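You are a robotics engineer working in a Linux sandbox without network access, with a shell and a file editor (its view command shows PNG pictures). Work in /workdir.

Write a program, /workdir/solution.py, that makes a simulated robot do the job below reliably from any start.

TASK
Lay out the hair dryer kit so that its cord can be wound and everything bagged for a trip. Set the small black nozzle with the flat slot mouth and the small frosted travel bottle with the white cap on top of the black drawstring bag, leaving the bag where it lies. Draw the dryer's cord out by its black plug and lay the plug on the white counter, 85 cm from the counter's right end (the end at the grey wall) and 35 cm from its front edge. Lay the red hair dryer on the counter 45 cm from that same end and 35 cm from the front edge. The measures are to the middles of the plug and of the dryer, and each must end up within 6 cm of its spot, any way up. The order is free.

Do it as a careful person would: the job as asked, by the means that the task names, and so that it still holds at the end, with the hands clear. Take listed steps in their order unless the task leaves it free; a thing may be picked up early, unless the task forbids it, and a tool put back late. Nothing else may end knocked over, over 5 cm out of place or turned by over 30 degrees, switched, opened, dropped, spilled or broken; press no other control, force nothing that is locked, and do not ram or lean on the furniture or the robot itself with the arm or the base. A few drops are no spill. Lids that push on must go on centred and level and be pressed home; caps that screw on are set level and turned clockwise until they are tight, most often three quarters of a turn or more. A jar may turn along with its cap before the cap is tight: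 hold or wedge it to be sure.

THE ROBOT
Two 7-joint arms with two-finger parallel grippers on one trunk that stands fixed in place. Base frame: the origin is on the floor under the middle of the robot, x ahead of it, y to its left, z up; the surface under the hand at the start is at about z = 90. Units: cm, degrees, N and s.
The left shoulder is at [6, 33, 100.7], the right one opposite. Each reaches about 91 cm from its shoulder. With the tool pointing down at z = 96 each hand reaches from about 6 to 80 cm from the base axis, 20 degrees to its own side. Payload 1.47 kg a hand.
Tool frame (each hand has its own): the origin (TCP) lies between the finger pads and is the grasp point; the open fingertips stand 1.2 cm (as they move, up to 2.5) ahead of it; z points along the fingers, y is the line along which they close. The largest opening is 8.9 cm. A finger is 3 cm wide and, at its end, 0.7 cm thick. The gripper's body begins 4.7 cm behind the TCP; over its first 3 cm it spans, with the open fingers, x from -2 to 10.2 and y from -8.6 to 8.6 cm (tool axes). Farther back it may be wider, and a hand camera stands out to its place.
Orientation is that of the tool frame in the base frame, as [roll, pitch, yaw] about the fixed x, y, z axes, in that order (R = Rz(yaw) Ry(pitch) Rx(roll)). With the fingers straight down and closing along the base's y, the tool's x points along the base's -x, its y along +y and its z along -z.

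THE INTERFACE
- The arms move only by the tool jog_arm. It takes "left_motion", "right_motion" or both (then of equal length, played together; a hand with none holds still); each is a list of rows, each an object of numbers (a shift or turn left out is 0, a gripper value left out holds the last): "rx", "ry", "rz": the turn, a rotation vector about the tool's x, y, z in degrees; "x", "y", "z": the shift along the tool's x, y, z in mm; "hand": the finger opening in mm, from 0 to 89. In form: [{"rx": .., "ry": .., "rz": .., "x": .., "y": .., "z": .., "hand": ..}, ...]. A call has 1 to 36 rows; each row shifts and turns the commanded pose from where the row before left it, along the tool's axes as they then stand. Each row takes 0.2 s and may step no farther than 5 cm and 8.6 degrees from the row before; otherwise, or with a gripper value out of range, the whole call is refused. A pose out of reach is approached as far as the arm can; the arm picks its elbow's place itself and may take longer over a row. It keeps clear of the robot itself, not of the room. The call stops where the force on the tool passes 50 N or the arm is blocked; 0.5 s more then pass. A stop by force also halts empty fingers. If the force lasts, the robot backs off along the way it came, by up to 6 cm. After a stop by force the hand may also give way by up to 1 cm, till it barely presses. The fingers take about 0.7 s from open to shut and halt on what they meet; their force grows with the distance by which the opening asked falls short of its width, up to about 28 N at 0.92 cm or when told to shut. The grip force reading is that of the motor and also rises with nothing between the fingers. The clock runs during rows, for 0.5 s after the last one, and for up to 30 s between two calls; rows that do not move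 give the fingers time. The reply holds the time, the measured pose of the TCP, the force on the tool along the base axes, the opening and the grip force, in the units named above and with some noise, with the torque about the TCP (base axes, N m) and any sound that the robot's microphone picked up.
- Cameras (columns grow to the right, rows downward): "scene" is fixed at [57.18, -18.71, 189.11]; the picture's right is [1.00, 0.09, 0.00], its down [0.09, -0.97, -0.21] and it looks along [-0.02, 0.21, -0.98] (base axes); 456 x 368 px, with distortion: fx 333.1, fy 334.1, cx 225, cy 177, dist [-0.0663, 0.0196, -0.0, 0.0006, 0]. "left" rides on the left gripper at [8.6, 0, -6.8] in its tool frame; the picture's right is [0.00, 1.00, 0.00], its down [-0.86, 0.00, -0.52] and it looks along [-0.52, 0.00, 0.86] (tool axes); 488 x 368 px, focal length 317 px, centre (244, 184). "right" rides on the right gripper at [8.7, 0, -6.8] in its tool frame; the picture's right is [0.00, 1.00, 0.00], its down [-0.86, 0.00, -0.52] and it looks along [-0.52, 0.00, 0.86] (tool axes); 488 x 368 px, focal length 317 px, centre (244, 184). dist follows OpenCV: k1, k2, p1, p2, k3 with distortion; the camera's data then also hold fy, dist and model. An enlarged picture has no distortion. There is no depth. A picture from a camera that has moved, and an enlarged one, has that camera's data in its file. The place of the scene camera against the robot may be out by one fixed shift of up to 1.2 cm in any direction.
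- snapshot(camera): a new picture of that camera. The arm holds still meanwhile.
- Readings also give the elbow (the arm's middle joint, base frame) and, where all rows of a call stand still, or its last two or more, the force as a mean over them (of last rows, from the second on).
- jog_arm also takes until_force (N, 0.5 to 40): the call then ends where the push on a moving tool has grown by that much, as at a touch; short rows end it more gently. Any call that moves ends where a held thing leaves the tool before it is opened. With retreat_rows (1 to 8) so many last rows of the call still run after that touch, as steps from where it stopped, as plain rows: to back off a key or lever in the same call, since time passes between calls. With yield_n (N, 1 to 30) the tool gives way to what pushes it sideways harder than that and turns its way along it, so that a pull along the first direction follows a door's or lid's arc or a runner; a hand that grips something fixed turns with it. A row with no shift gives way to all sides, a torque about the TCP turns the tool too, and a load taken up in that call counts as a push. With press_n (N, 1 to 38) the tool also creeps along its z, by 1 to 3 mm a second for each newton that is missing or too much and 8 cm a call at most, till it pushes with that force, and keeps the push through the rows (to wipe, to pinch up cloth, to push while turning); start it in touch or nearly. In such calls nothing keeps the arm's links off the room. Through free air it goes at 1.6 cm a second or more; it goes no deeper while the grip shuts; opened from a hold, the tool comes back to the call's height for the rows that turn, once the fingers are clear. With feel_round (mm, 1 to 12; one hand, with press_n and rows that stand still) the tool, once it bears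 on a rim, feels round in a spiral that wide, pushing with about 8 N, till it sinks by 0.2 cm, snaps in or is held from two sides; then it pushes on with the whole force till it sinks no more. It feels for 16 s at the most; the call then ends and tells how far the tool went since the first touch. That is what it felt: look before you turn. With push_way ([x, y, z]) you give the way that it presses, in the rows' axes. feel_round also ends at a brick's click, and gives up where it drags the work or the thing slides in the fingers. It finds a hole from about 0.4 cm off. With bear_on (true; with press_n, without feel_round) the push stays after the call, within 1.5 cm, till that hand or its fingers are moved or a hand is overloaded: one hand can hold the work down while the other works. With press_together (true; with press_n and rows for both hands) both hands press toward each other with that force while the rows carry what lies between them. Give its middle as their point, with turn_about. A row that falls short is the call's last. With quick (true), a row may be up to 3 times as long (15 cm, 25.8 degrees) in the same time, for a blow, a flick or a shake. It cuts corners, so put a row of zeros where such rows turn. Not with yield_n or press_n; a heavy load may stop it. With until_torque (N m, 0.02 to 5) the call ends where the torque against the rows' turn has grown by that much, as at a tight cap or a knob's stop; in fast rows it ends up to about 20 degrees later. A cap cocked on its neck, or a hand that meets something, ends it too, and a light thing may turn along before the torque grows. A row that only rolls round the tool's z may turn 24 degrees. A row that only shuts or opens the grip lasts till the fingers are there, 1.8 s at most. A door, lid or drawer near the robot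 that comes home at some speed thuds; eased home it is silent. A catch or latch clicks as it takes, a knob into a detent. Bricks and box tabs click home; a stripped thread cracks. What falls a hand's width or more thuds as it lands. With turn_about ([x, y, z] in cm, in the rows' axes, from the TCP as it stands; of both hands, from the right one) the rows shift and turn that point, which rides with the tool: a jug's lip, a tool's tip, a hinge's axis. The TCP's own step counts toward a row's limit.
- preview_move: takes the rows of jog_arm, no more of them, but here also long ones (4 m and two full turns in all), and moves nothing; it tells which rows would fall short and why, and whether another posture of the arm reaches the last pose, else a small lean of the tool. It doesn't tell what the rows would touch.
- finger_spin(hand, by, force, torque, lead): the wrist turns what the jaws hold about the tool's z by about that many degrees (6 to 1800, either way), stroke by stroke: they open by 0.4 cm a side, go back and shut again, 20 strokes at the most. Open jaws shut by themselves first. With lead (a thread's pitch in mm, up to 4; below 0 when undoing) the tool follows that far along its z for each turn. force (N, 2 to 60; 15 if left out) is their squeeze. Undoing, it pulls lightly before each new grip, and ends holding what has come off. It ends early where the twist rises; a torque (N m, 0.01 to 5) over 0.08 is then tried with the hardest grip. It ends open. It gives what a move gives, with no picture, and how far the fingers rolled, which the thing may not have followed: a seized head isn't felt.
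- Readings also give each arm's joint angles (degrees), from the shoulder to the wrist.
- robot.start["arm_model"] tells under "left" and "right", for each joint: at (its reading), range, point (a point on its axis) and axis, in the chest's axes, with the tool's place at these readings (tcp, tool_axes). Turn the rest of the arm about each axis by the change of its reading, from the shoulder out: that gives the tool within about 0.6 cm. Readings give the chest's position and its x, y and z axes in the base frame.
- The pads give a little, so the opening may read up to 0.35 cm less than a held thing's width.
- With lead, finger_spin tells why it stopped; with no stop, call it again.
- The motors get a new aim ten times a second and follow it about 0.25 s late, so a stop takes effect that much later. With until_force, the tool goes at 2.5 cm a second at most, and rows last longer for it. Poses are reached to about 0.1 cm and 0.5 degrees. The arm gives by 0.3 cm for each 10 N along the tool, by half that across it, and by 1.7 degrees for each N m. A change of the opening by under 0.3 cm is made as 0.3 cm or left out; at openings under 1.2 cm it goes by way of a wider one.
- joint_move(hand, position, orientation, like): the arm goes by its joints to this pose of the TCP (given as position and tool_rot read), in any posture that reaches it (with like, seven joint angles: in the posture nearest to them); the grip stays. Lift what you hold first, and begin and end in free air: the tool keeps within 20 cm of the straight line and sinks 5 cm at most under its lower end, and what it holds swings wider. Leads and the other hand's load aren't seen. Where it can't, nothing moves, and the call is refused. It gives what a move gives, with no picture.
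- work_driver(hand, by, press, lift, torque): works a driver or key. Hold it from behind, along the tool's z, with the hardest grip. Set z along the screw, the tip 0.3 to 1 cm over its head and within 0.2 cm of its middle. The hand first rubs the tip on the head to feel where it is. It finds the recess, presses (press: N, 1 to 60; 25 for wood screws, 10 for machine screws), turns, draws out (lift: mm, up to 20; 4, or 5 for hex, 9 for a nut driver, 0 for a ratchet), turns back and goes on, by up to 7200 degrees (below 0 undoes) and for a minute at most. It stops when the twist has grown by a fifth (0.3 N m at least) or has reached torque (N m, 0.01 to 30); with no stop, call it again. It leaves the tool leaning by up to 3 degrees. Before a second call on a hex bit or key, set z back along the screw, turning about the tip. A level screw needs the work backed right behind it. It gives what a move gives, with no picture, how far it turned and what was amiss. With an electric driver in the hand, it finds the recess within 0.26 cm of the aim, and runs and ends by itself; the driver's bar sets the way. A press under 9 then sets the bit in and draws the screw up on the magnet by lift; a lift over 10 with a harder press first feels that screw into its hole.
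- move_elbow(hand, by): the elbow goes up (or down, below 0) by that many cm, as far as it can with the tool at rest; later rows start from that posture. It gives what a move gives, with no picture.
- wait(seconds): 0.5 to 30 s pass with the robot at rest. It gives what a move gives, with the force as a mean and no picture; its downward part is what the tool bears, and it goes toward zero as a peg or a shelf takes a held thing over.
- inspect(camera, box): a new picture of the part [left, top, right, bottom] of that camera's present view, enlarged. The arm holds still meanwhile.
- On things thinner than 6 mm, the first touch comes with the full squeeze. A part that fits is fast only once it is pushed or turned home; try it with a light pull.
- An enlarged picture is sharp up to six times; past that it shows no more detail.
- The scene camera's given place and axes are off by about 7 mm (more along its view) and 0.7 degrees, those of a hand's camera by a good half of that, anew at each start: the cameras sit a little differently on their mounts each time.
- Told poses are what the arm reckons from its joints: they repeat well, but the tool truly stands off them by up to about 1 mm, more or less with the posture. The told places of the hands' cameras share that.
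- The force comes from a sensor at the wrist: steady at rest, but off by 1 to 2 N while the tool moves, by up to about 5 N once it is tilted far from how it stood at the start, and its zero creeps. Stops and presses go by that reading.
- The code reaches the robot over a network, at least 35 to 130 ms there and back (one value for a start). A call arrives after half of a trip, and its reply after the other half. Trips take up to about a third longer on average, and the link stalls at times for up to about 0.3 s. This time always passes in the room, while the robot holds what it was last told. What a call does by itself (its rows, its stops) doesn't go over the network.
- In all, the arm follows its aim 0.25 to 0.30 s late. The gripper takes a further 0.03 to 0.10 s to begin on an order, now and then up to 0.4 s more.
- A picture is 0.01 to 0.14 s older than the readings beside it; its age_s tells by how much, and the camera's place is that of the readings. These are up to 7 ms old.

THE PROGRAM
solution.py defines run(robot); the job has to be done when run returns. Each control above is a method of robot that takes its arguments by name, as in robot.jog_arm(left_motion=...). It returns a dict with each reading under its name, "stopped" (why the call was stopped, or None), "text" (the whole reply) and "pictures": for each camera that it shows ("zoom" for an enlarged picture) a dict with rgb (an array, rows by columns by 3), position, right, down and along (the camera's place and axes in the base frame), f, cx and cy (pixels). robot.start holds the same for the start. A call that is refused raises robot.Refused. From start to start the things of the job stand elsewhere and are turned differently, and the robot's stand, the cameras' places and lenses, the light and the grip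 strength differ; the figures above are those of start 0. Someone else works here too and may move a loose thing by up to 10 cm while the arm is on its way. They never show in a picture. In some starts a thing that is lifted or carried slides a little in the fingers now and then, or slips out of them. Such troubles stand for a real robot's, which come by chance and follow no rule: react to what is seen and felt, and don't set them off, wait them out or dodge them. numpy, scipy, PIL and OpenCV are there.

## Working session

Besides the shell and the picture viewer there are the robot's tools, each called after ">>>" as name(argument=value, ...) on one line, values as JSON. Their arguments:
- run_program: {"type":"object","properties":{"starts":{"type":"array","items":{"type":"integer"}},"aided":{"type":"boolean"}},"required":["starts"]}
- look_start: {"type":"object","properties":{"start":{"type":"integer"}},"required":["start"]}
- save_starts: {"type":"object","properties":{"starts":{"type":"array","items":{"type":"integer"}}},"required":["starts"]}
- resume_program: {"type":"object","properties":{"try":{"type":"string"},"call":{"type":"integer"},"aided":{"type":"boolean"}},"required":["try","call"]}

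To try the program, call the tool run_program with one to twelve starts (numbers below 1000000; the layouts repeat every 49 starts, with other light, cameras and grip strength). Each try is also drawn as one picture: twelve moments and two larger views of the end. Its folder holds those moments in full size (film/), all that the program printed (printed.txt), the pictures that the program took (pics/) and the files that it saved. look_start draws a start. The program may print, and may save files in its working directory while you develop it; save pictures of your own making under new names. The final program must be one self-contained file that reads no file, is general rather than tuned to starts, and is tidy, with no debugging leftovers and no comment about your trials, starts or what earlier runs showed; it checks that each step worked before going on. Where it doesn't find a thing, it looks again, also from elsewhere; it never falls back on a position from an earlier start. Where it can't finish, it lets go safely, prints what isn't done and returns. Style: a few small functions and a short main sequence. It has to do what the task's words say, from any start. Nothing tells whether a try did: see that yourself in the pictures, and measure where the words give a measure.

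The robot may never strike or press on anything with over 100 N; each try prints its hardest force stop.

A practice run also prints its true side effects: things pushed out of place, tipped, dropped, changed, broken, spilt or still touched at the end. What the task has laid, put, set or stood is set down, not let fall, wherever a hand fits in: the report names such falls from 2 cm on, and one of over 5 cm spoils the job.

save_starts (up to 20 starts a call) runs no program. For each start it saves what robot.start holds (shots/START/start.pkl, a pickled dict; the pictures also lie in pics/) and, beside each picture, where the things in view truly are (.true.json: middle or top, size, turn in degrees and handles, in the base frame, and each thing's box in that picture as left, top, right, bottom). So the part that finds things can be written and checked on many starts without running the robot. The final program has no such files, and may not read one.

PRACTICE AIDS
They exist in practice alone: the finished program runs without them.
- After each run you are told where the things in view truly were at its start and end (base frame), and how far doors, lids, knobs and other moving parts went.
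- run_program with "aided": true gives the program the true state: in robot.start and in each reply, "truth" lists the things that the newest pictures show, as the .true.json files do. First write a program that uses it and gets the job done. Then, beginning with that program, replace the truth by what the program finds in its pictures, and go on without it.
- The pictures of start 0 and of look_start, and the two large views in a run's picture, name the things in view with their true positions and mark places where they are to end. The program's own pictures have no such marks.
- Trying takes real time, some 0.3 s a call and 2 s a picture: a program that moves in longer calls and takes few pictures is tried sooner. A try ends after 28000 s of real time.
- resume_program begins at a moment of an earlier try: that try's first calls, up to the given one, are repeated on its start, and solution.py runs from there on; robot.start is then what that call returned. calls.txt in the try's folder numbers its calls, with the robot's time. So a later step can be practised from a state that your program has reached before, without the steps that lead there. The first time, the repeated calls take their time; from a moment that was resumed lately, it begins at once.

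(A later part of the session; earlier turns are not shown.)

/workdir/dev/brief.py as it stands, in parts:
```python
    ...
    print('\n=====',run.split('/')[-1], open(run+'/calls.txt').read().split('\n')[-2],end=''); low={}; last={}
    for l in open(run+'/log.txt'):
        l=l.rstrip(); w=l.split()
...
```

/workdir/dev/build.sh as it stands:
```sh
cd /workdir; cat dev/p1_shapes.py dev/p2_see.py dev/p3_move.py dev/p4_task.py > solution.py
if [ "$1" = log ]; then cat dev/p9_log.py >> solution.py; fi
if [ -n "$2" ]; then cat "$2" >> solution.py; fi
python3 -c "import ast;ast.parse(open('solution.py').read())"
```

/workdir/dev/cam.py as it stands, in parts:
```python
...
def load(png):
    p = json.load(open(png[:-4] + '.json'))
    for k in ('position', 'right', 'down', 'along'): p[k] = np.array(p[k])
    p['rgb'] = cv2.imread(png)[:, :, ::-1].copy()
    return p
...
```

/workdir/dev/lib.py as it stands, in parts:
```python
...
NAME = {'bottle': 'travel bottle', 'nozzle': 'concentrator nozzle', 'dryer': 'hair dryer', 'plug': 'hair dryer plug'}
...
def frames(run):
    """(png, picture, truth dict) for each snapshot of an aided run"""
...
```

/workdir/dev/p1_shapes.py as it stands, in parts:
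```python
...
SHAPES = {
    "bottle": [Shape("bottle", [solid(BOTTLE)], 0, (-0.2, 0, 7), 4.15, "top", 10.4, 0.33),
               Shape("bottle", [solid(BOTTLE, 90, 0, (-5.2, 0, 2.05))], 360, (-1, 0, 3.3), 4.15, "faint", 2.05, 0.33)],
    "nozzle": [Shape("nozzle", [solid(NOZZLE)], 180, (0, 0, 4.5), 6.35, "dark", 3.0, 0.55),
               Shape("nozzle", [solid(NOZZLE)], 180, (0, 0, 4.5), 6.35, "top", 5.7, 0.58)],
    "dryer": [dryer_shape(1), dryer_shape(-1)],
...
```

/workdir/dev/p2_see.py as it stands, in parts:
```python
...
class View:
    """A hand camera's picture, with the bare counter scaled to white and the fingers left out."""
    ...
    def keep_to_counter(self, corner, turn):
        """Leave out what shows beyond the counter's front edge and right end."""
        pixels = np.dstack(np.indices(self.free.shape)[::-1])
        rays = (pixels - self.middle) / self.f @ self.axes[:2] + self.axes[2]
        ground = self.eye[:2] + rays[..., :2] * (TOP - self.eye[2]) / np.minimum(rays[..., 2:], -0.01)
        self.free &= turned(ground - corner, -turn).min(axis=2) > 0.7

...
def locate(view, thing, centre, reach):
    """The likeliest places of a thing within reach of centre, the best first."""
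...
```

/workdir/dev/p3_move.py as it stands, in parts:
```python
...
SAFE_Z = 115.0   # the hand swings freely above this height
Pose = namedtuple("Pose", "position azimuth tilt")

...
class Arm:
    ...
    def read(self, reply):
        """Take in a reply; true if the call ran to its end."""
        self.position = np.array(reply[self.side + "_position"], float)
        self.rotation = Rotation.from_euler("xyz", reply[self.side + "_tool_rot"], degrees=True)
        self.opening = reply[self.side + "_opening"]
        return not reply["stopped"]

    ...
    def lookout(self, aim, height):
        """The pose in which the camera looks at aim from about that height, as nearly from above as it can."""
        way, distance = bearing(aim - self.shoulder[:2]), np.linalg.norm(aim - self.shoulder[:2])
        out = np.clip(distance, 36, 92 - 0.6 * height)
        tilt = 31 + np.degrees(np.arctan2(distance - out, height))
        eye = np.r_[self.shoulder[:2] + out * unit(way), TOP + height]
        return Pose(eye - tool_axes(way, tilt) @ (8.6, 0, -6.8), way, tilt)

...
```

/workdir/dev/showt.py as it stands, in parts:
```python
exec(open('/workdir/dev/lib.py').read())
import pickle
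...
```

```bash
cd /workdir && python3 - <<'E'
import json,glob,numpy as np
for s in range(49):
    fs=glob.glob('shots/%d/pics/*scene*.true.json'%s)
    if not fs: print(s,'none'); continue
    T=json.load(open(fs[0])); T=T if isinstance(T,list) else T.get('things',T)
    T={t['name']:t for t in T}
    c=T.get('white counter'); c=np.array(c.get('top') or c.get('centre'))[:2]-(34,66)
    print(s,c.tolist(),*[np.round(np.array(T[n]['centre'][:2])-c).astype(int).tolist() for n in ('travel bottle','concentrator nozzle') if n in T],end=' | ')
E
sed -i 's/out = np.clip(distance, 36, 92 - 0.6 \* height)/out = np.clip(distance, 25, 92 - 0.6 * height)/' dev/p3_move.py; sh dev/build.sh log
```

```text
0 [15.0, -55.0] [29, 85] [38, 52] | 1 [15.0, -55.0] [13, 69] [26, 68] | 2 [15.0, -55.0] [18, 77] [33, 66] | 3 [15.0, -60.0] [26, 90] [23, 74] | 4 [20.0, -55.0] [45, 78] [24, 73] | 5 [15.0, -50.0] [41, 80] [25, 67] | 6 [15.0, -55.0] [41, 50] [24, 71] | 7 [15.0, -55.0] [26, 67] [36, 71] | 8 [15.0, -60.0] [21, 65] [44, 52] | 9 [15.0, -60.0] [43, 66] [43, 52] | 10 [15.0, -60.0] [17, 79] [42, 62] | 11 [15.0, -55.0] [46, 52] [34, 72] | 12 [15.0, -55.0] [35, 90] [37, 70] | 13 [20.0, -60.0] [23, 86] [42, 70] | 14 [15.0, -55.0] [43, 68] [32, 78] | 15 [15.0, -60.0] [36, 74] [25, 71] | 16 [15.0, -50.0] [31, 86] [47, 76] | 17 [15.0, -50.0] [35, 89] [42, 53] | 18 [15.0, -50.0] [19, 76] [42, 55] | 19 [15.0, -55.0] [55, 83] [41, 58] | 20 [20.0, -55.0] [34, 87] [39, 65] | 21 [15.0, -50.0] [22, 90] [33, 80] | 22 [15.0, -60.0] [40, 89] [43, 65] | 23 [15.0, -50.0] [32, 68] [38, 51] | 24 [15.0, -60.0] [38, 71] [43, 60] | 25 [20.0, -55.0] [14, 71] [44, 59] | 26 [20.0, -55.0] [31, 66] [26, 77] | 27 [20.0, -55.0] [32, 79] [24, 71] | 28 [15.0, -60.0] [19, 67] [42, 74] | 29 [20.0, -60.0] [17, 77] [42, 60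] | 30 [15.0, -55.0] [27, 84] [43, 71] | 31 [20.0, -55.0] [21, 89] [31, 70] | 32 [25.0, -55.0] [34, 75] [39, 64] | 33 [20.0, -55.0] [24, 87] [44, 73] | 34 [20.0, -55.0] [26, 70] [38, 62] | 35 [20.0, -60.0] [49, 78] [45, 48] | 36 [15.0, -55.0] [32, 82] [44, 58] | 37 [20.0, -55.0] [22, 84] [24, 68] | 38 [15.0, -55.0] [37, 74] [28, 75] | 39 [15.0, -60.0] [25, 64] [39, 49] | 40 [15.0, -55.0] [22, 76] [41, 67] | 41 none
42 [15.0, -60.0] [12, 71] [42, 62] | 43 [20.0, -55.0] [41, 62] [42, 68] | 44 [15.0, -55.0] [27, 66] [41, 58] | 45 [15.0, -55.0] [34, 74] [26, 70] | 46 [15.0, -55.0] [45, 56] [23, 70] | 47 [15.0, -55.0] [27, 83] [40, 58] | 48 [15.0, -55.0] [21, 72] [42, 65] | 
```

>>> run_program(starts=[21,50,91,25,29,31], aided=true)

```text
start 21: the program ran to its end; ended at 305 s after 174 calls; force stops 0; side effects: none; picture: runs/021_start21/film.png
truly, at the start (base frame, cm): concentrator nozzle middle [47.7, 30.4, 92.8], turned -2.0 degrees; drawstring bag middle [75.2, 5.2, 91.2], its own corners [[63.8, 21.1, 90.1], [72.9, -6.5, 91.5], [75.8, -7.0, 92.0], [82.2, 20.0, 94.6]], 58% lying open; travel bottle middle [37.3, 40.5, 95.1], turned 13.0 degrees; hair dryer plug middle [27.6, 11.0, 90.9], turned 92.0 degrees; white counter top [49.0, 16.0, 90.0], turned -90.0 degrees; hair dryer middle [50.0, -18.6, 92.1], turned 130.0 degrees; lid middle [37.3, 40.5, 99.8], turned 13.0 degrees; hair dryer cord middle [34.1, -6.6, 90.5]; hair dryer switch middle [52.0, -15.1, 94.2], slid to 0.0 (shut 0.0, open 2.2)
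truly, at the end (base frame, cm): concentrator nozzle middle [70.2, 10.2, 93.0], turned -59.0 degrees; drawstring bag middle [75.2, 5.2, 91.2], its own corners [[63.8, 21.1, 90.2], [72.9, -6.5, 91.5], [75.8, -7.0, 92.0], [82.2, 20.0, 94.6]], 58% lying open; travel bottle middle [77.3, 9.7, 95.3], turned 18.0 degrees; hair dryer plug middle [49.9, 35.7, 90.9], turned 59.0 degrees; white counter top [49.0, 16.0, 90.0], turned -90.0 degrees; hair dryer middle [49.9, -4.9, 92.2], turned 119.0 degrees; hair dryer cord middle [40.5, 14.2, 90.7]
truly, parts that move: hair dryer switch slides from 0 (shut) to 22 (open) mm: 0 at the start, 0 to 0 on the way, 0 at the end; fan wheel turns from 0 (shut) to 360 (open) degrees: 0 at the start, -0.2 to 0 on the way, -0.2 at the end; outlet switch turns from -12 (shut) to 12 (open) degrees: -12 at the start, -12 to -12 on the way, -12 at the end
The kit is laid out.

start 50: the program ran to its end; ended at 301 s after 172 calls; force stops 0; side effects: none; picture: runs/021_start50/film.png
truly, at the start (base frame, cm): concentrator nozzle middle [40.8, 13.4, 92.8], turned -81.0 degrees; drawstring bag middle [75.2, 0.2, 91.2], its own corners [[63.8, 16.1, 90.1], [72.9, -11.5, 91.5], [75.8, -12.0, 92.0], [82.2, 15.0, 94.6]], 58% lying open; travel bottle middle [28.1, 13.9, 95.1], turned 140.0 degrees; hair dryer plug middle [27.6, 6.0, 90.9], turned 92.0 degrees; white counter top [49.0, 11.0, 90.0], turned -90.0 degrees; hair dryer middle [50.0, -23.6, 92.1], turned 130.0 degrees; lid middle [28.1, 13.9, 99.8], turned 140.0 degrees; hair dryer cord middle [34.1, -11.6, 90.5]; hair dryer switch middle [52.0, -20.1, 94.2], slid to 0.0 (shut 0.0, open 2.2)
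truly, at the end (base frame, cm): concentrator nozzle middle [71.0, 5.4, 93.0], turned -98.0 degrees; drawstring bag middle [75.2, 0.2, 91.2], its own corners [[63.8, 16.0, 90.2], [72.9, -11.5, 91.5], [75.8, -12.0, 92.0], [82.3, 15.0, 94.6]], 58% lying open; travel bottle middle [77.9, 5.0, 95.3], turned 120.0 degrees; hair dryer plug middle [50.2, 31.2, 90.9], turned 61.0 degrees; white counter top [49.0, 11.0, 90.0], turned -90.0 degrees; hair dryer middle [49.5, -9.2, 92.1], turned 118.0 degrees
truly, parts that move: hair dryer switch slides from 0 (shut) to 22 (open) mm: 0 at the start, 0 to 0 on the way, 0 at the end; fan wheel turns from 0 (shut) to 360 (open) degrees: 0 at the start, 0 to 0.6 on the way, 0.6 at the end
The kit is laid out.

start 91: the program ran to its end; ended at 293 s after 174 calls; force stops 0; side effects: none; picture: runs/021_start91/film.png
truly, at the start (base frame, cm): concentrator nozzle middle [57.2, 1.7, 92.8], turned -145.0 degrees; drawstring bag middle [75.2, -4.8, 91.2], its own corners [[63.8, 11.1, 90.1], [72.9, -16.5, 91.5], [75.8, -17.0, 92.0], [82.2, 10.0, 94.6]], 58% lying open; travel bottle middle [26.5, 10.6, 95.1], turned -10.0 degrees; hair dryer plug middle [27.6, 1.0, 90.9], turned 92.0 degrees; white counter top [49.0, 6.0, 90.0], turned -90.0 degrees; hair dryer middle [50.0, -28.6, 92.1], turned 130.0 degrees; lid middle [26.5, 10.6, 99.8], turned -10.0 degrees; hair dryer cord middle [34.1, -16.6, 90.5]; hair dryer switch middle [52.0, -25.1, 94.2], slid to 0.0 (shut 0.0, open 2.2)
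truly, at the end (base frame, cm): concentrator nozzle middle [70.9, -0.3, 93.0], turned -107.0 degrees; drawstring bag middle [75.2, -4.8, 91.2], its own corners [[63.8, 11.0, 90.2], [72.9, -16.5, 91.5], [75.8, -17.0, 92.0], [82.3, 10.0, 94.6]], 58% lying open; travel bottle middle [77.6, -0.2, 95.3], turned -16.0 degrees; hair dryer plug middle [49.5, 26.1, 90.9], turned 61.0 degrees; white counter top [49.0, 6.0, 90.0], turned -90.0 degrees; hair dryer middle [49.8, -14.2, 92.2], turned 119.0 degrees
truly, parts that move: hair dryer switch slides from 0 (shut) to 22 (open) mm: 0 at the start, 0 to 0 on the way, 0 at the end; fan wheel turns from 0 (shut) to 360 (open) degrees: 0 at the start, -0.2 to 0 on the way, -0.2 at the end
The kit is laid out.

start 25: the program ran to its end; ended at 289 s after 169 calls; force stops 0; side effects: none; picture: runs/021_start25/film.png
truly, at the start (base frame, cm): concentrator nozzle middle [64.3, 3.6, 92.8], turned 32.0 degrees; drawstring bag middle [80.2, 0.2, 91.2], its own corners [[68.8, 16.1, 90.1], [77.9, -11.5, 91.5], [80.8, -12.0, 92.0], [87.2, 15.0, 94.6]], 58% lying open; travel bottle middle [34.4, 15.7, 95.1], turned 75.0 degrees; hair dryer plug middle [32.6, 6.0, 90.9], turned 92.0 degrees; white counter top [54.0, 11.0, 90.0], turned -90.0 degrees; hair dryer middle [55.0, -23.6, 92.1], turned 130.0 degrees; lid middle [34.4, 15.7, 99.8], turned 75.0 degrees; hair dryer cord middle [39.1, -11.6, 90.5]; hair dryer switch middle [57.0, -20.1, 94.2], slid to 0.0 (shut 0.0, open 2.2)
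truly, at the end (base frame, cm): concentrator nozzle middle [75.2, 4.3, 93.0], turned 55.0 degrees; drawstring bag middle [80.2, 0.2, 91.2], its own corners [[68.8, 16.0, 90.2], [77.9, -11.5, 91.5], [80.8, -12.0, 92.0], [87.3, 15.0, 94.5]], 58% lying open; travel bottle middle [82.6, 4.2, 95.3], turned 124.0 degrees; hair dryer plug middle [54.3, 31.4, 90.9], turned 60.0 degrees; white counter top [54.0, 11.0, 90.0], turned -90.0 degrees; hair dryer middle [54.6, -9.3, 92.2], turned 118.0 degrees
truly, parts that move: hair dryer switch slides from 0 (shut) to 22 (open) mm: 0 at the start, 0 to 0 on the way, 0 at the end; fan wheel turns from 0 (shut) to 360 (open) degrees: 0 at the start, -0.2 to 0 on the way, -0.2 at the end
The kit is laid out.

start 29: the program ran to its end; ended at 308 s after 176 calls; force stops 0; side effects: none; picture: runs/021_start29/film.png
truly, at the start (base frame, cm): concentrator nozzle middle [61.8, -0.1, 92.8], turned -82.0 degrees; drawstring bag middle [80.2, -4.8, 91.2], its own corners [[68.8, 11.1, 90.1], [77.9, -16.4, 91.5], [80.8, -16.9, 92.0], [87.2, 10.0, 94.6]], 58% lying open; travel bottle middle [37.2, 17.2, 95.1], turned -49.0 degrees; hair dryer plug middle [32.6, 1.0, 90.9], turned 92.0 degrees; white counter top [54.0, 6.0, 90.0], turned -90.0 degrees; hair dryer middle [55.0, -28.6, 92.1], turned 130.0 degrees; lid middle [37.2, 17.2, 99.8], turned -49.0 degrees; hair dryer cord middle [39.1, -16.6, 90.5]; hair dryer switch middle [57.0, -25.1, 94.2], slid to 0.0 (shut 0.0, open 2.2)
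truly, at the end (base frame, cm): concentrator nozzle middle [76.1, -0.5, 93.1], turned -82.0 degrees; drawstring bag middle [80.2, -4.8, 91.2], its own corners [[68.8, 11.1, 90.2], [77.9, -16.4, 91.5], [80.8, -16.9, 92.0], [87.3, 10.0, 94.6]], 58% lying open; travel bottle middle [83.0, -0.5, 95.3], turned -50.0 degrees; hair dryer plug middle [55.0, 25.8, 90.9], turned 60.0 degrees; white counter top [54.0, 6.0, 90.0], turned -90.0 degrees; hair dryer middle [54.9, -14.6, 92.2], turned 115.0 degrees
truly, parts that move: hair dryer switch slides from 0 (shut) to 22 (open) mm: 0 at the start, 0 to 0 on the way, 0 at the end; fan wheel turns from 0 (shut) to 360 (open) degrees: 0 at the start, -0.1 to 0 on the way, -0.1 at the end
The kit is laid out.

start 31: the program ran to its end; ended at 301 s after 176 calls; force stops 0; side effects: none; picture: runs/021_start31/film.png
truly, at the start (base frame, cm): concentrator nozzle middle [50.9, 14.7, 92.8], turned 155.0 degrees; drawstring bag middle [80.2, 0.2, 91.2], its own corners [[68.8, 16.1, 90.1], [77.9, -11.4, 91.5], [80.8, -11.9, 92.0], [87.2, 15.0, 94.6]], 58% lying open; travel bottle middle [41.4, 34.3, 95.1], turned -161.0 degrees; hair dryer plug middle [32.6, 6.0, 90.9], turned 92.0 degrees; white counter top [54.0, 11.0, 90.0], turned -90.0 degrees; hair dryer middle [55.0, -23.6, 92.1], turned 130.0 degrees; lid middle [41.4, 34.3, 99.8], turned -161.0 degrees; hair dryer cord middle [39.1, -11.6, 90.5]; hair dryer switch middle [57.0, -20.1, 94.2], slid to 0.0 (shut 0.0, open 2.2)
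truly, at the end (base frame, cm): concentrator nozzle middle [76.0, 4.2, 93.0], turned 124.0 degrees; drawstring bag middle [80.2, 0.2, 91.2], its own corners [[68.8, 16.1, 90.2], [77.9, -11.4, 91.5], [80.8, -11.9, 92.0], [87.3, 15.0, 94.5]], 58% lying open; travel bottle middle [82.6, 4.3, 95.3], turned -137.0 degrees; hair dryer plug middle [54.4, 30.9, 90.9], turned 62.0 degrees; white counter top [54.0, 11.0, 90.0], turned -90.0 degrees; hair dryer middle [54.5, -9.6, 92.2], turned 117.0 degrees
truly, parts that move: hair dryer switch slides from 0 (shut) to 22 (open) mm: 0 at the start, 0 to 0 on the way, 0 at the end; fan wheel turns from 0 (shut) to 360 (open) degrees: 0 at the start, 0 to 0 on the way, -0 at the end
The kit is laid out.
```

```bash
cd /workdir && python3 dev/brief.py 021
```

```text
===== 021_start21 174 304.7 s joint_move counter [14.8, -49.9] 0.0 | p4.13 c4.08 b[77.3,9.7,97.4]16/1 touch97.55 rel97.4 b[77.3,9.7,95.3]18/0 | p6.32 c6.32 n[70.2,10.2,95.2]-59/0 rel95.1 n[70.2,10.2,93.0]-59/1 | p3.56 c3.56 d[49.9,-4.8,94.6]117/98 p[25.6,13.8,90.9]123/93 rel93.3 d[49.9,-4.9,92.3]118/98 | p3.35 c3.35 p[49.7,35.1,93.2]64/96 touch92.85 touch92.84 touch92.84 rel92.8 p[49.9,35.7,90.9]59/93
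 cpu 50 lowest {'dryer': 1.46, 'nozzle': 1.26, 'bottle': 1.53, 'plug': 1.21}
===== 021_start25 169 289.3 s joint_move counter [19.9, -54.5] 0.5 | p4.14 c4.14 b[82.5,4.3,97.7]125/0 rel97.2 b[82.6,4.2,95.3]124/0 | p6.31 c6.31 n[75.2,4.5,95.3]56/3 rel95.0 n[75.2,4.3,93.0]55/1 | p3.57 c3.57 d[54.6,-9.1,94.6]117/98 p[30.4,9.0,90.8]127/93 rel93.4 d[54.6,-9.3,92.3]117/98 | p3.34 c3.34 p[54.1,30.9,93.3]65/93 touch92.84 touch92.84 touch92.84 rel92.8 p[54.3,31.4,90.9]60/93
 cpu 44 lowest {'dryer': 1.51, 'nozzle': 1.14, 'bottle': 1.24, 'plug': 1.17}
===== 021_start29 175 307.6 s joint_move
!! refused joint_move it found no way there; nothing moved counter [19.8, -59.8] 0.0 | p4.05 c4.05 b[82.9,-0.4,97.7]-49/1 rel97.1 b[83.0,-0.5,95.3]-50/0 | p6.33 c6.33 n[76.3,-0.5,95.2]-82/0 rel95.1 n[76.1,-0.5,93.1]-82/3 | p3.55 c3.55 d[54.8,-14.8,94.5]117/98 p[30.5,3.7,90.8]125/93 touch95.68 touch93.74 touch93.6 rel93.6 d[54.9,-14.7,92.3]116/98 | p3.35 c3.35 p[54.7,25.2,93.5]64/93 touch92.77 touch92.77 touch92.77 rel92.8 p[55.0,25.8,90.9]60/93
 cpu 44 lowest {'dryer': 1.49, 'nozzle': 1.25, 'bottle': 1.31, 'plug': 1.18}
===== 021_start31 175 301.2 s joint_move
!! refused joint_move it found no way there; nothing moved counter [19.4, -54.8] 0.0 | p4.16 c4.06 b[82.6,4.2,97.6]-136/0 rel97.2 b[82.6,4.3,95.3]-137/0 | p6.34 c6.21 n[75.9,4.2,95.3]124/3 rel95.0 n[76.0,4.2,93.0]124/2 | p3.55 c3.55 d[54.4,-9.7,94.6]117/98 p[30.3,9.3,90.9]124/93 rel93.4 d[54.4,-9.7,92.3]118/98 | p3.36 c3.36 p[54.2,30.3,93.3]69/94 touch92.8 touch92.8 touch92.8 rel92.8 p[54.4,30.9,90.9]62/93
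 cpu 52 lowest {'dryer': 1.48, 'nozzle': 1.18, 'bottle': 1.4, 'plug': 1.19}
===== 021_start50 171 300.6 s joint_move
!! refused joint_move it found no way there; nothing moved counter [14.7, -54.4] 0.0 | p4.16 c4.16 b[77.7,5.0,97.6]121/1 rel97.2 b[77.9,5.0,95.3]120/0 | p6.32 c6.32 n[71.1,5.3,95.3]-98/2 rel95.0 n[71.0,5.4,93.0]-98/2 | p3.56 c3.56 d[49.6,-9.2,94.5]116/99 p[26.1,8.5,90.9]129/93 touch93.64 touch93.6 touch93.51 rel93.5 d[49.6,-9.3,92.3]117/98 p[25.6,9.3,90.9]126/93 | p3.35 c3.35 p[49.9,30.6,93.3]64/93 touch92.78 touch92.78 touch92.77 rel92.8 p[50.2,31.2,90.9]61/93
 cpu 44 lowest {'dryer': 1.52, 'nozzle': 1.24, 'bottle': 1.47, 'plug': 1.12}
===== 021_start91 173 292.6 s joint_move
!! refused joint_move it found no way there; nothing moved counter [15.2, -59.8] 0.5 | p4.21 c4.17 b[77.6,-0.2,97.6]-16/0 rel97.2 b[77.6,-0.2,95.3]-16/1 | p6.32 c6.28 n[70.8,-0.3,95.1]-107/2 rel95.0 n[70.9,-0.3,93.0]-107/1 | p3.55 c3.55 d[49.7,-14.1,94.6]118/98 p[25.6,4.0,90.8]126/93 rel93.4 d[49.8,-14.3,92.3]118/98 | p3.35 c3.35 p[49.3,25.6,93.4]65/93 touch92.74 touch92.74 touch92.74 rel92.7 p[49.5,26.1,90.9]61/93
 cpu 48 lowest {'dryer': 1.61, 'nozzle': 1.25, 'bottle': 1.81, 'plug': 1.18}
```

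```bash
cd /workdir && sed -i 's/out = np.clip(distance, 25, 92 - 0.6 \* height)/out = np.clip(distance, 0.85 * height, 92 - 0.6 * height)/' dev/p3_move.py; sh dev/build.sh log
cat > dev/ev2.py <<'E'
import sys; exec(open('/workdir/dev/lib.py').read())
import re
for run in sys.argv[1:]:
    m=re.search(r'counter \[([-\d.]+), ([-\d.]+)\] ([-\d.]+)',open(run+'/log.txt').read()); corner=np.array([float(m.group(1)),float(m.group(2))]); turn=float(m.group(3))
    last={}
    for f,p,T,call in frames(run):
        last.update(T)
        h=p['position'][2]-90
        if h<30 or call<7: continue
        v=View(p); v.keep_to_counter(corner,turn)
        aim=p['position'][:2]+p['along'][:2]*h/-p['along'][2]
        for th in SHAPES:
            if NAME[th] not in last: continue
            for c in locate(v,th,aim,24 if h>38 else 11):
                d={n:np.linalg.norm(c.xy-last[NAME[n]]['centre'][:2]) for n in NAME if NAME[n] in last}
                if min(d.values())>3 and c.score>0.8:
                    print(th,[s is c.shape for s in SHAPES[th]].index(True),'%.2f'%c.score,'h%d'%h,f,np.round(c.xy-corner,1),'near',min(d,key=d.get),'%.1f'%min(d.values()),flush=True)
E
export OMP_NUM_THREADS=1; (timeout 550 python3 dev/ev2.py runs/020_start21 runs/020_start18 runs/020_start35 runs/021_start50 runs/021_start31 runs/020_start23 > /tmp/e1.txt &) ; timeout 550 python3 dev/ev2.py runs/021_start21 runs/021_start25 runs/020_start19 runs/020_start20 runs/021_start91 runs/020_start33 > /tmp/e2.txt; sleep 5; cat /tmp/e1.txt /tmp/e2.txt | sort -k1,1 -k2,2 -k3,3r | awk '{k=$1$2; if(n[k]++<7) print} END{for(k in n) print k,n[k]}'
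```

```text
bottle 0 1.18 h43 runs/020_start35/pics/032_left.png [45.5 76.6] near bottle 4.0
bottle 0 1.14 h47 runs/020_start21/pics/249_left.png [47.4 46.7] near dryer 12.6
bottle 0 1.12 h47 runs/021_start21/pics/108_left.png [47.8 36.8] near dryer 13.7
bottle 0 1.10 h47 runs/020_start18/pics/031_left.png [59.2 43.7] near nozzle 20.8
bottle 0 1.08 h47 runs/020_start18/pics/184_left.png [59.2 43.7] near nozzle 17.0
bottle 0 1.07 h47 runs/020_start18/pics/067_left.png [48.  37.1] near dryer 14.0
bottle 0 1.05 h48 runs/020_start18/pics/104_left.png [59.1 43.7] near nozzle 17.0
bottle 1 1.22 h47 runs/020_start35/pics/067_left.png [65.9 59.4] near bottle 3.5
bottle 1 1.13 h47 runs/020_start35/pics/107_left.png [65.8 59.5] near bottle 3.4
bottle 1 1.07 h48 runs/020_start35/pics/074_left.png [65.8 59.5] near bottle 3.4
bottle 1 0.91 h47 runs/021_start25/pics/070_left.png [66.2 57.9] near bottle 3.6
bottle 1 0.88 h43 runs/020_start18/pics/033_left.png [16.2 77.5] near bottle 3.1
bottle 1 0.88 h47 runs/021_start25/pics/100_left.png [66.4 57.9] near bottle 3.8
bottle 1 0.87 h48 runs/021_start25/pics/063_left.png [66.5 57.8] near bottle 3.9
dryer 1 1.08 h43 runs/021_start21/pics/010_left.png [40.9 23.2] near dryer 9.9
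dryer 1 1.05 h43 runs/020_start21/pics/010_left.png [40.7 23.3] near dryer 9.8
dryer 1 1.02 h43 runs/020_start18/pics/011_left.png [41.3 23.8] near dryer 10.2
dryer 1 1.00 h32 runs/020_start35/pics/012_right.png [41.2 23.9] near dryer 9.6
dryer 1 0.92 h43 runs/020_start21/pics/208_left.png [39.  35.8] near dryer 9.9
dryer 1 0.89 h43 runs/021_start21/pics/150_left.png [39.2 36. ] near dryer 9.9
dryer 1 0.87 h32 runs/020_start19/pics/110_right.png [41.  23.7] near dryer 9.7
nozzle 0 0.89 h31 runs/021_start21/pics/194_left.png [54.4 55.2] near nozzle 5.0
nozzle 0 0.88 h31 runs/020_start21/pics/252_left.png [54.2 54.9] near nozzle 5.0
nozzle 0 0.88 h31 runs/021_start25/pics/103_left.png [55.3 49.2] near nozzle 9.6
nozzle 0 0.86 h31 runs/020_start21/pics/170_left.png [54.2 54.9] near nozzle 5.1
nozzle 0 0.86 h47 runs/020_start18/pics/067_left.png [55.4 50.8] near bottle 11.9
nozzle 0 0.85 h31 runs/020_start19/pics/104_left.png [53.6 55. ] near nozzle 4.8
nozzle 0 0.85 h48 runs/021_start25/pics/063_left.png [66.8 52.6] near bottle 7.4
nozzle 1 1.20 h44 runs/020_start19/pics/145_right.png [23.3 54.4] near dryer 15.2
nozzle 1 1.17 h44 runs/020_start35/pics/008_right.png [21.7 45.4] near plug 17.9
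nozzle 1 1.13 h44 runs/021_start25/pics/142_right.png [23.1 47. ] near dryer 11.8
nozzle 1 1.11 h43 runs/020_start18/pics/011_left.png [21.5 45.7] near plug 18.1
nozzle 1 1.09 h43 runs/020_start21/pics/010_left.png [21.8 45.1] near plug 18.2
nozzle 1 1.08 h44 runs/020_start19/pics/143_right.png [49.9 54.7] near nozzle 6.9
nozzle 1 1.06 h44 runs/021_start25/pics/009_right.png [21.6 44.6] near plug 18.2
plug 0 0.87 h44 runs/020_start18/pics/149_left.png [20.7 52.7] near plug 15.2
plug 0 0.87 h44 runs/020_start19/pics/145_right.png [20.4 53.2] near plug 14.0
plug 0 0.85 h31 runs/020_start21/pics/212_left.png [20.4 52.4] near plug 15.1
plug 0 0.85 h44 runs/021_start25/pics/142_right.png [26.7 56.9] near dryer 14.1
plug 0 0.84 h32 runs/020_start19/pics/150_left.png [20.  53.4] near plug 13.7
plug 0 0.81 h47 runs/021_start25/pics/100_left.png [65.9 53.7] near bottle 5.9
plug 0 0.81 h48 runs/021_start25/pics/185_left.png [55.5 46.9] near nozzle 11.9
plug0 8
dryer1 19
nozzle0 8
nozzle1 156
bottle0 51
bottle1 13
```

```bash
cd /workdir && cat /tmp/e1.txt /tmp/e2.txt | awk '$4 ~ /h3[0-9]/ && $3>=0.9' | sort -k1,1 -k2,2 -k3,3r | head -50
```

```text
bottle 0 0.98 h32 runs/020_start35/pics/079_right.png [54.8 41.6] near nozzle 12.1
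bottle 0 0.94 h32 runs/020_start35/pics/022_right.png [54.6 41.7] near nozzle 12.0
dryer 1 1.00 h32 runs/020_start35/pics/012_right.png [41.2 23.9] near dryer 9.6
nozzle 1 1.00 h31 runs/020_start18/pics/153_left.png [14.1 63.9] near plug 3.2
nozzle 1 0.94 h32 runs/020_start35/pics/022_right.png [50.7 55.5] near nozzle 9.5
nozzle 1 0.93 h32 runs/020_start35/pics/079_right.png [50.9 55.4] near nozzle 9.5
nozzle 1 0.91 h32 runs/021_start25/pics/109_right.png [37.9 23.6] near dryer 7.8
nozzle 1 0.91 h32 runs/021_start25/pics/136_right.png [25.9 46.5] near dryer 8.9
```

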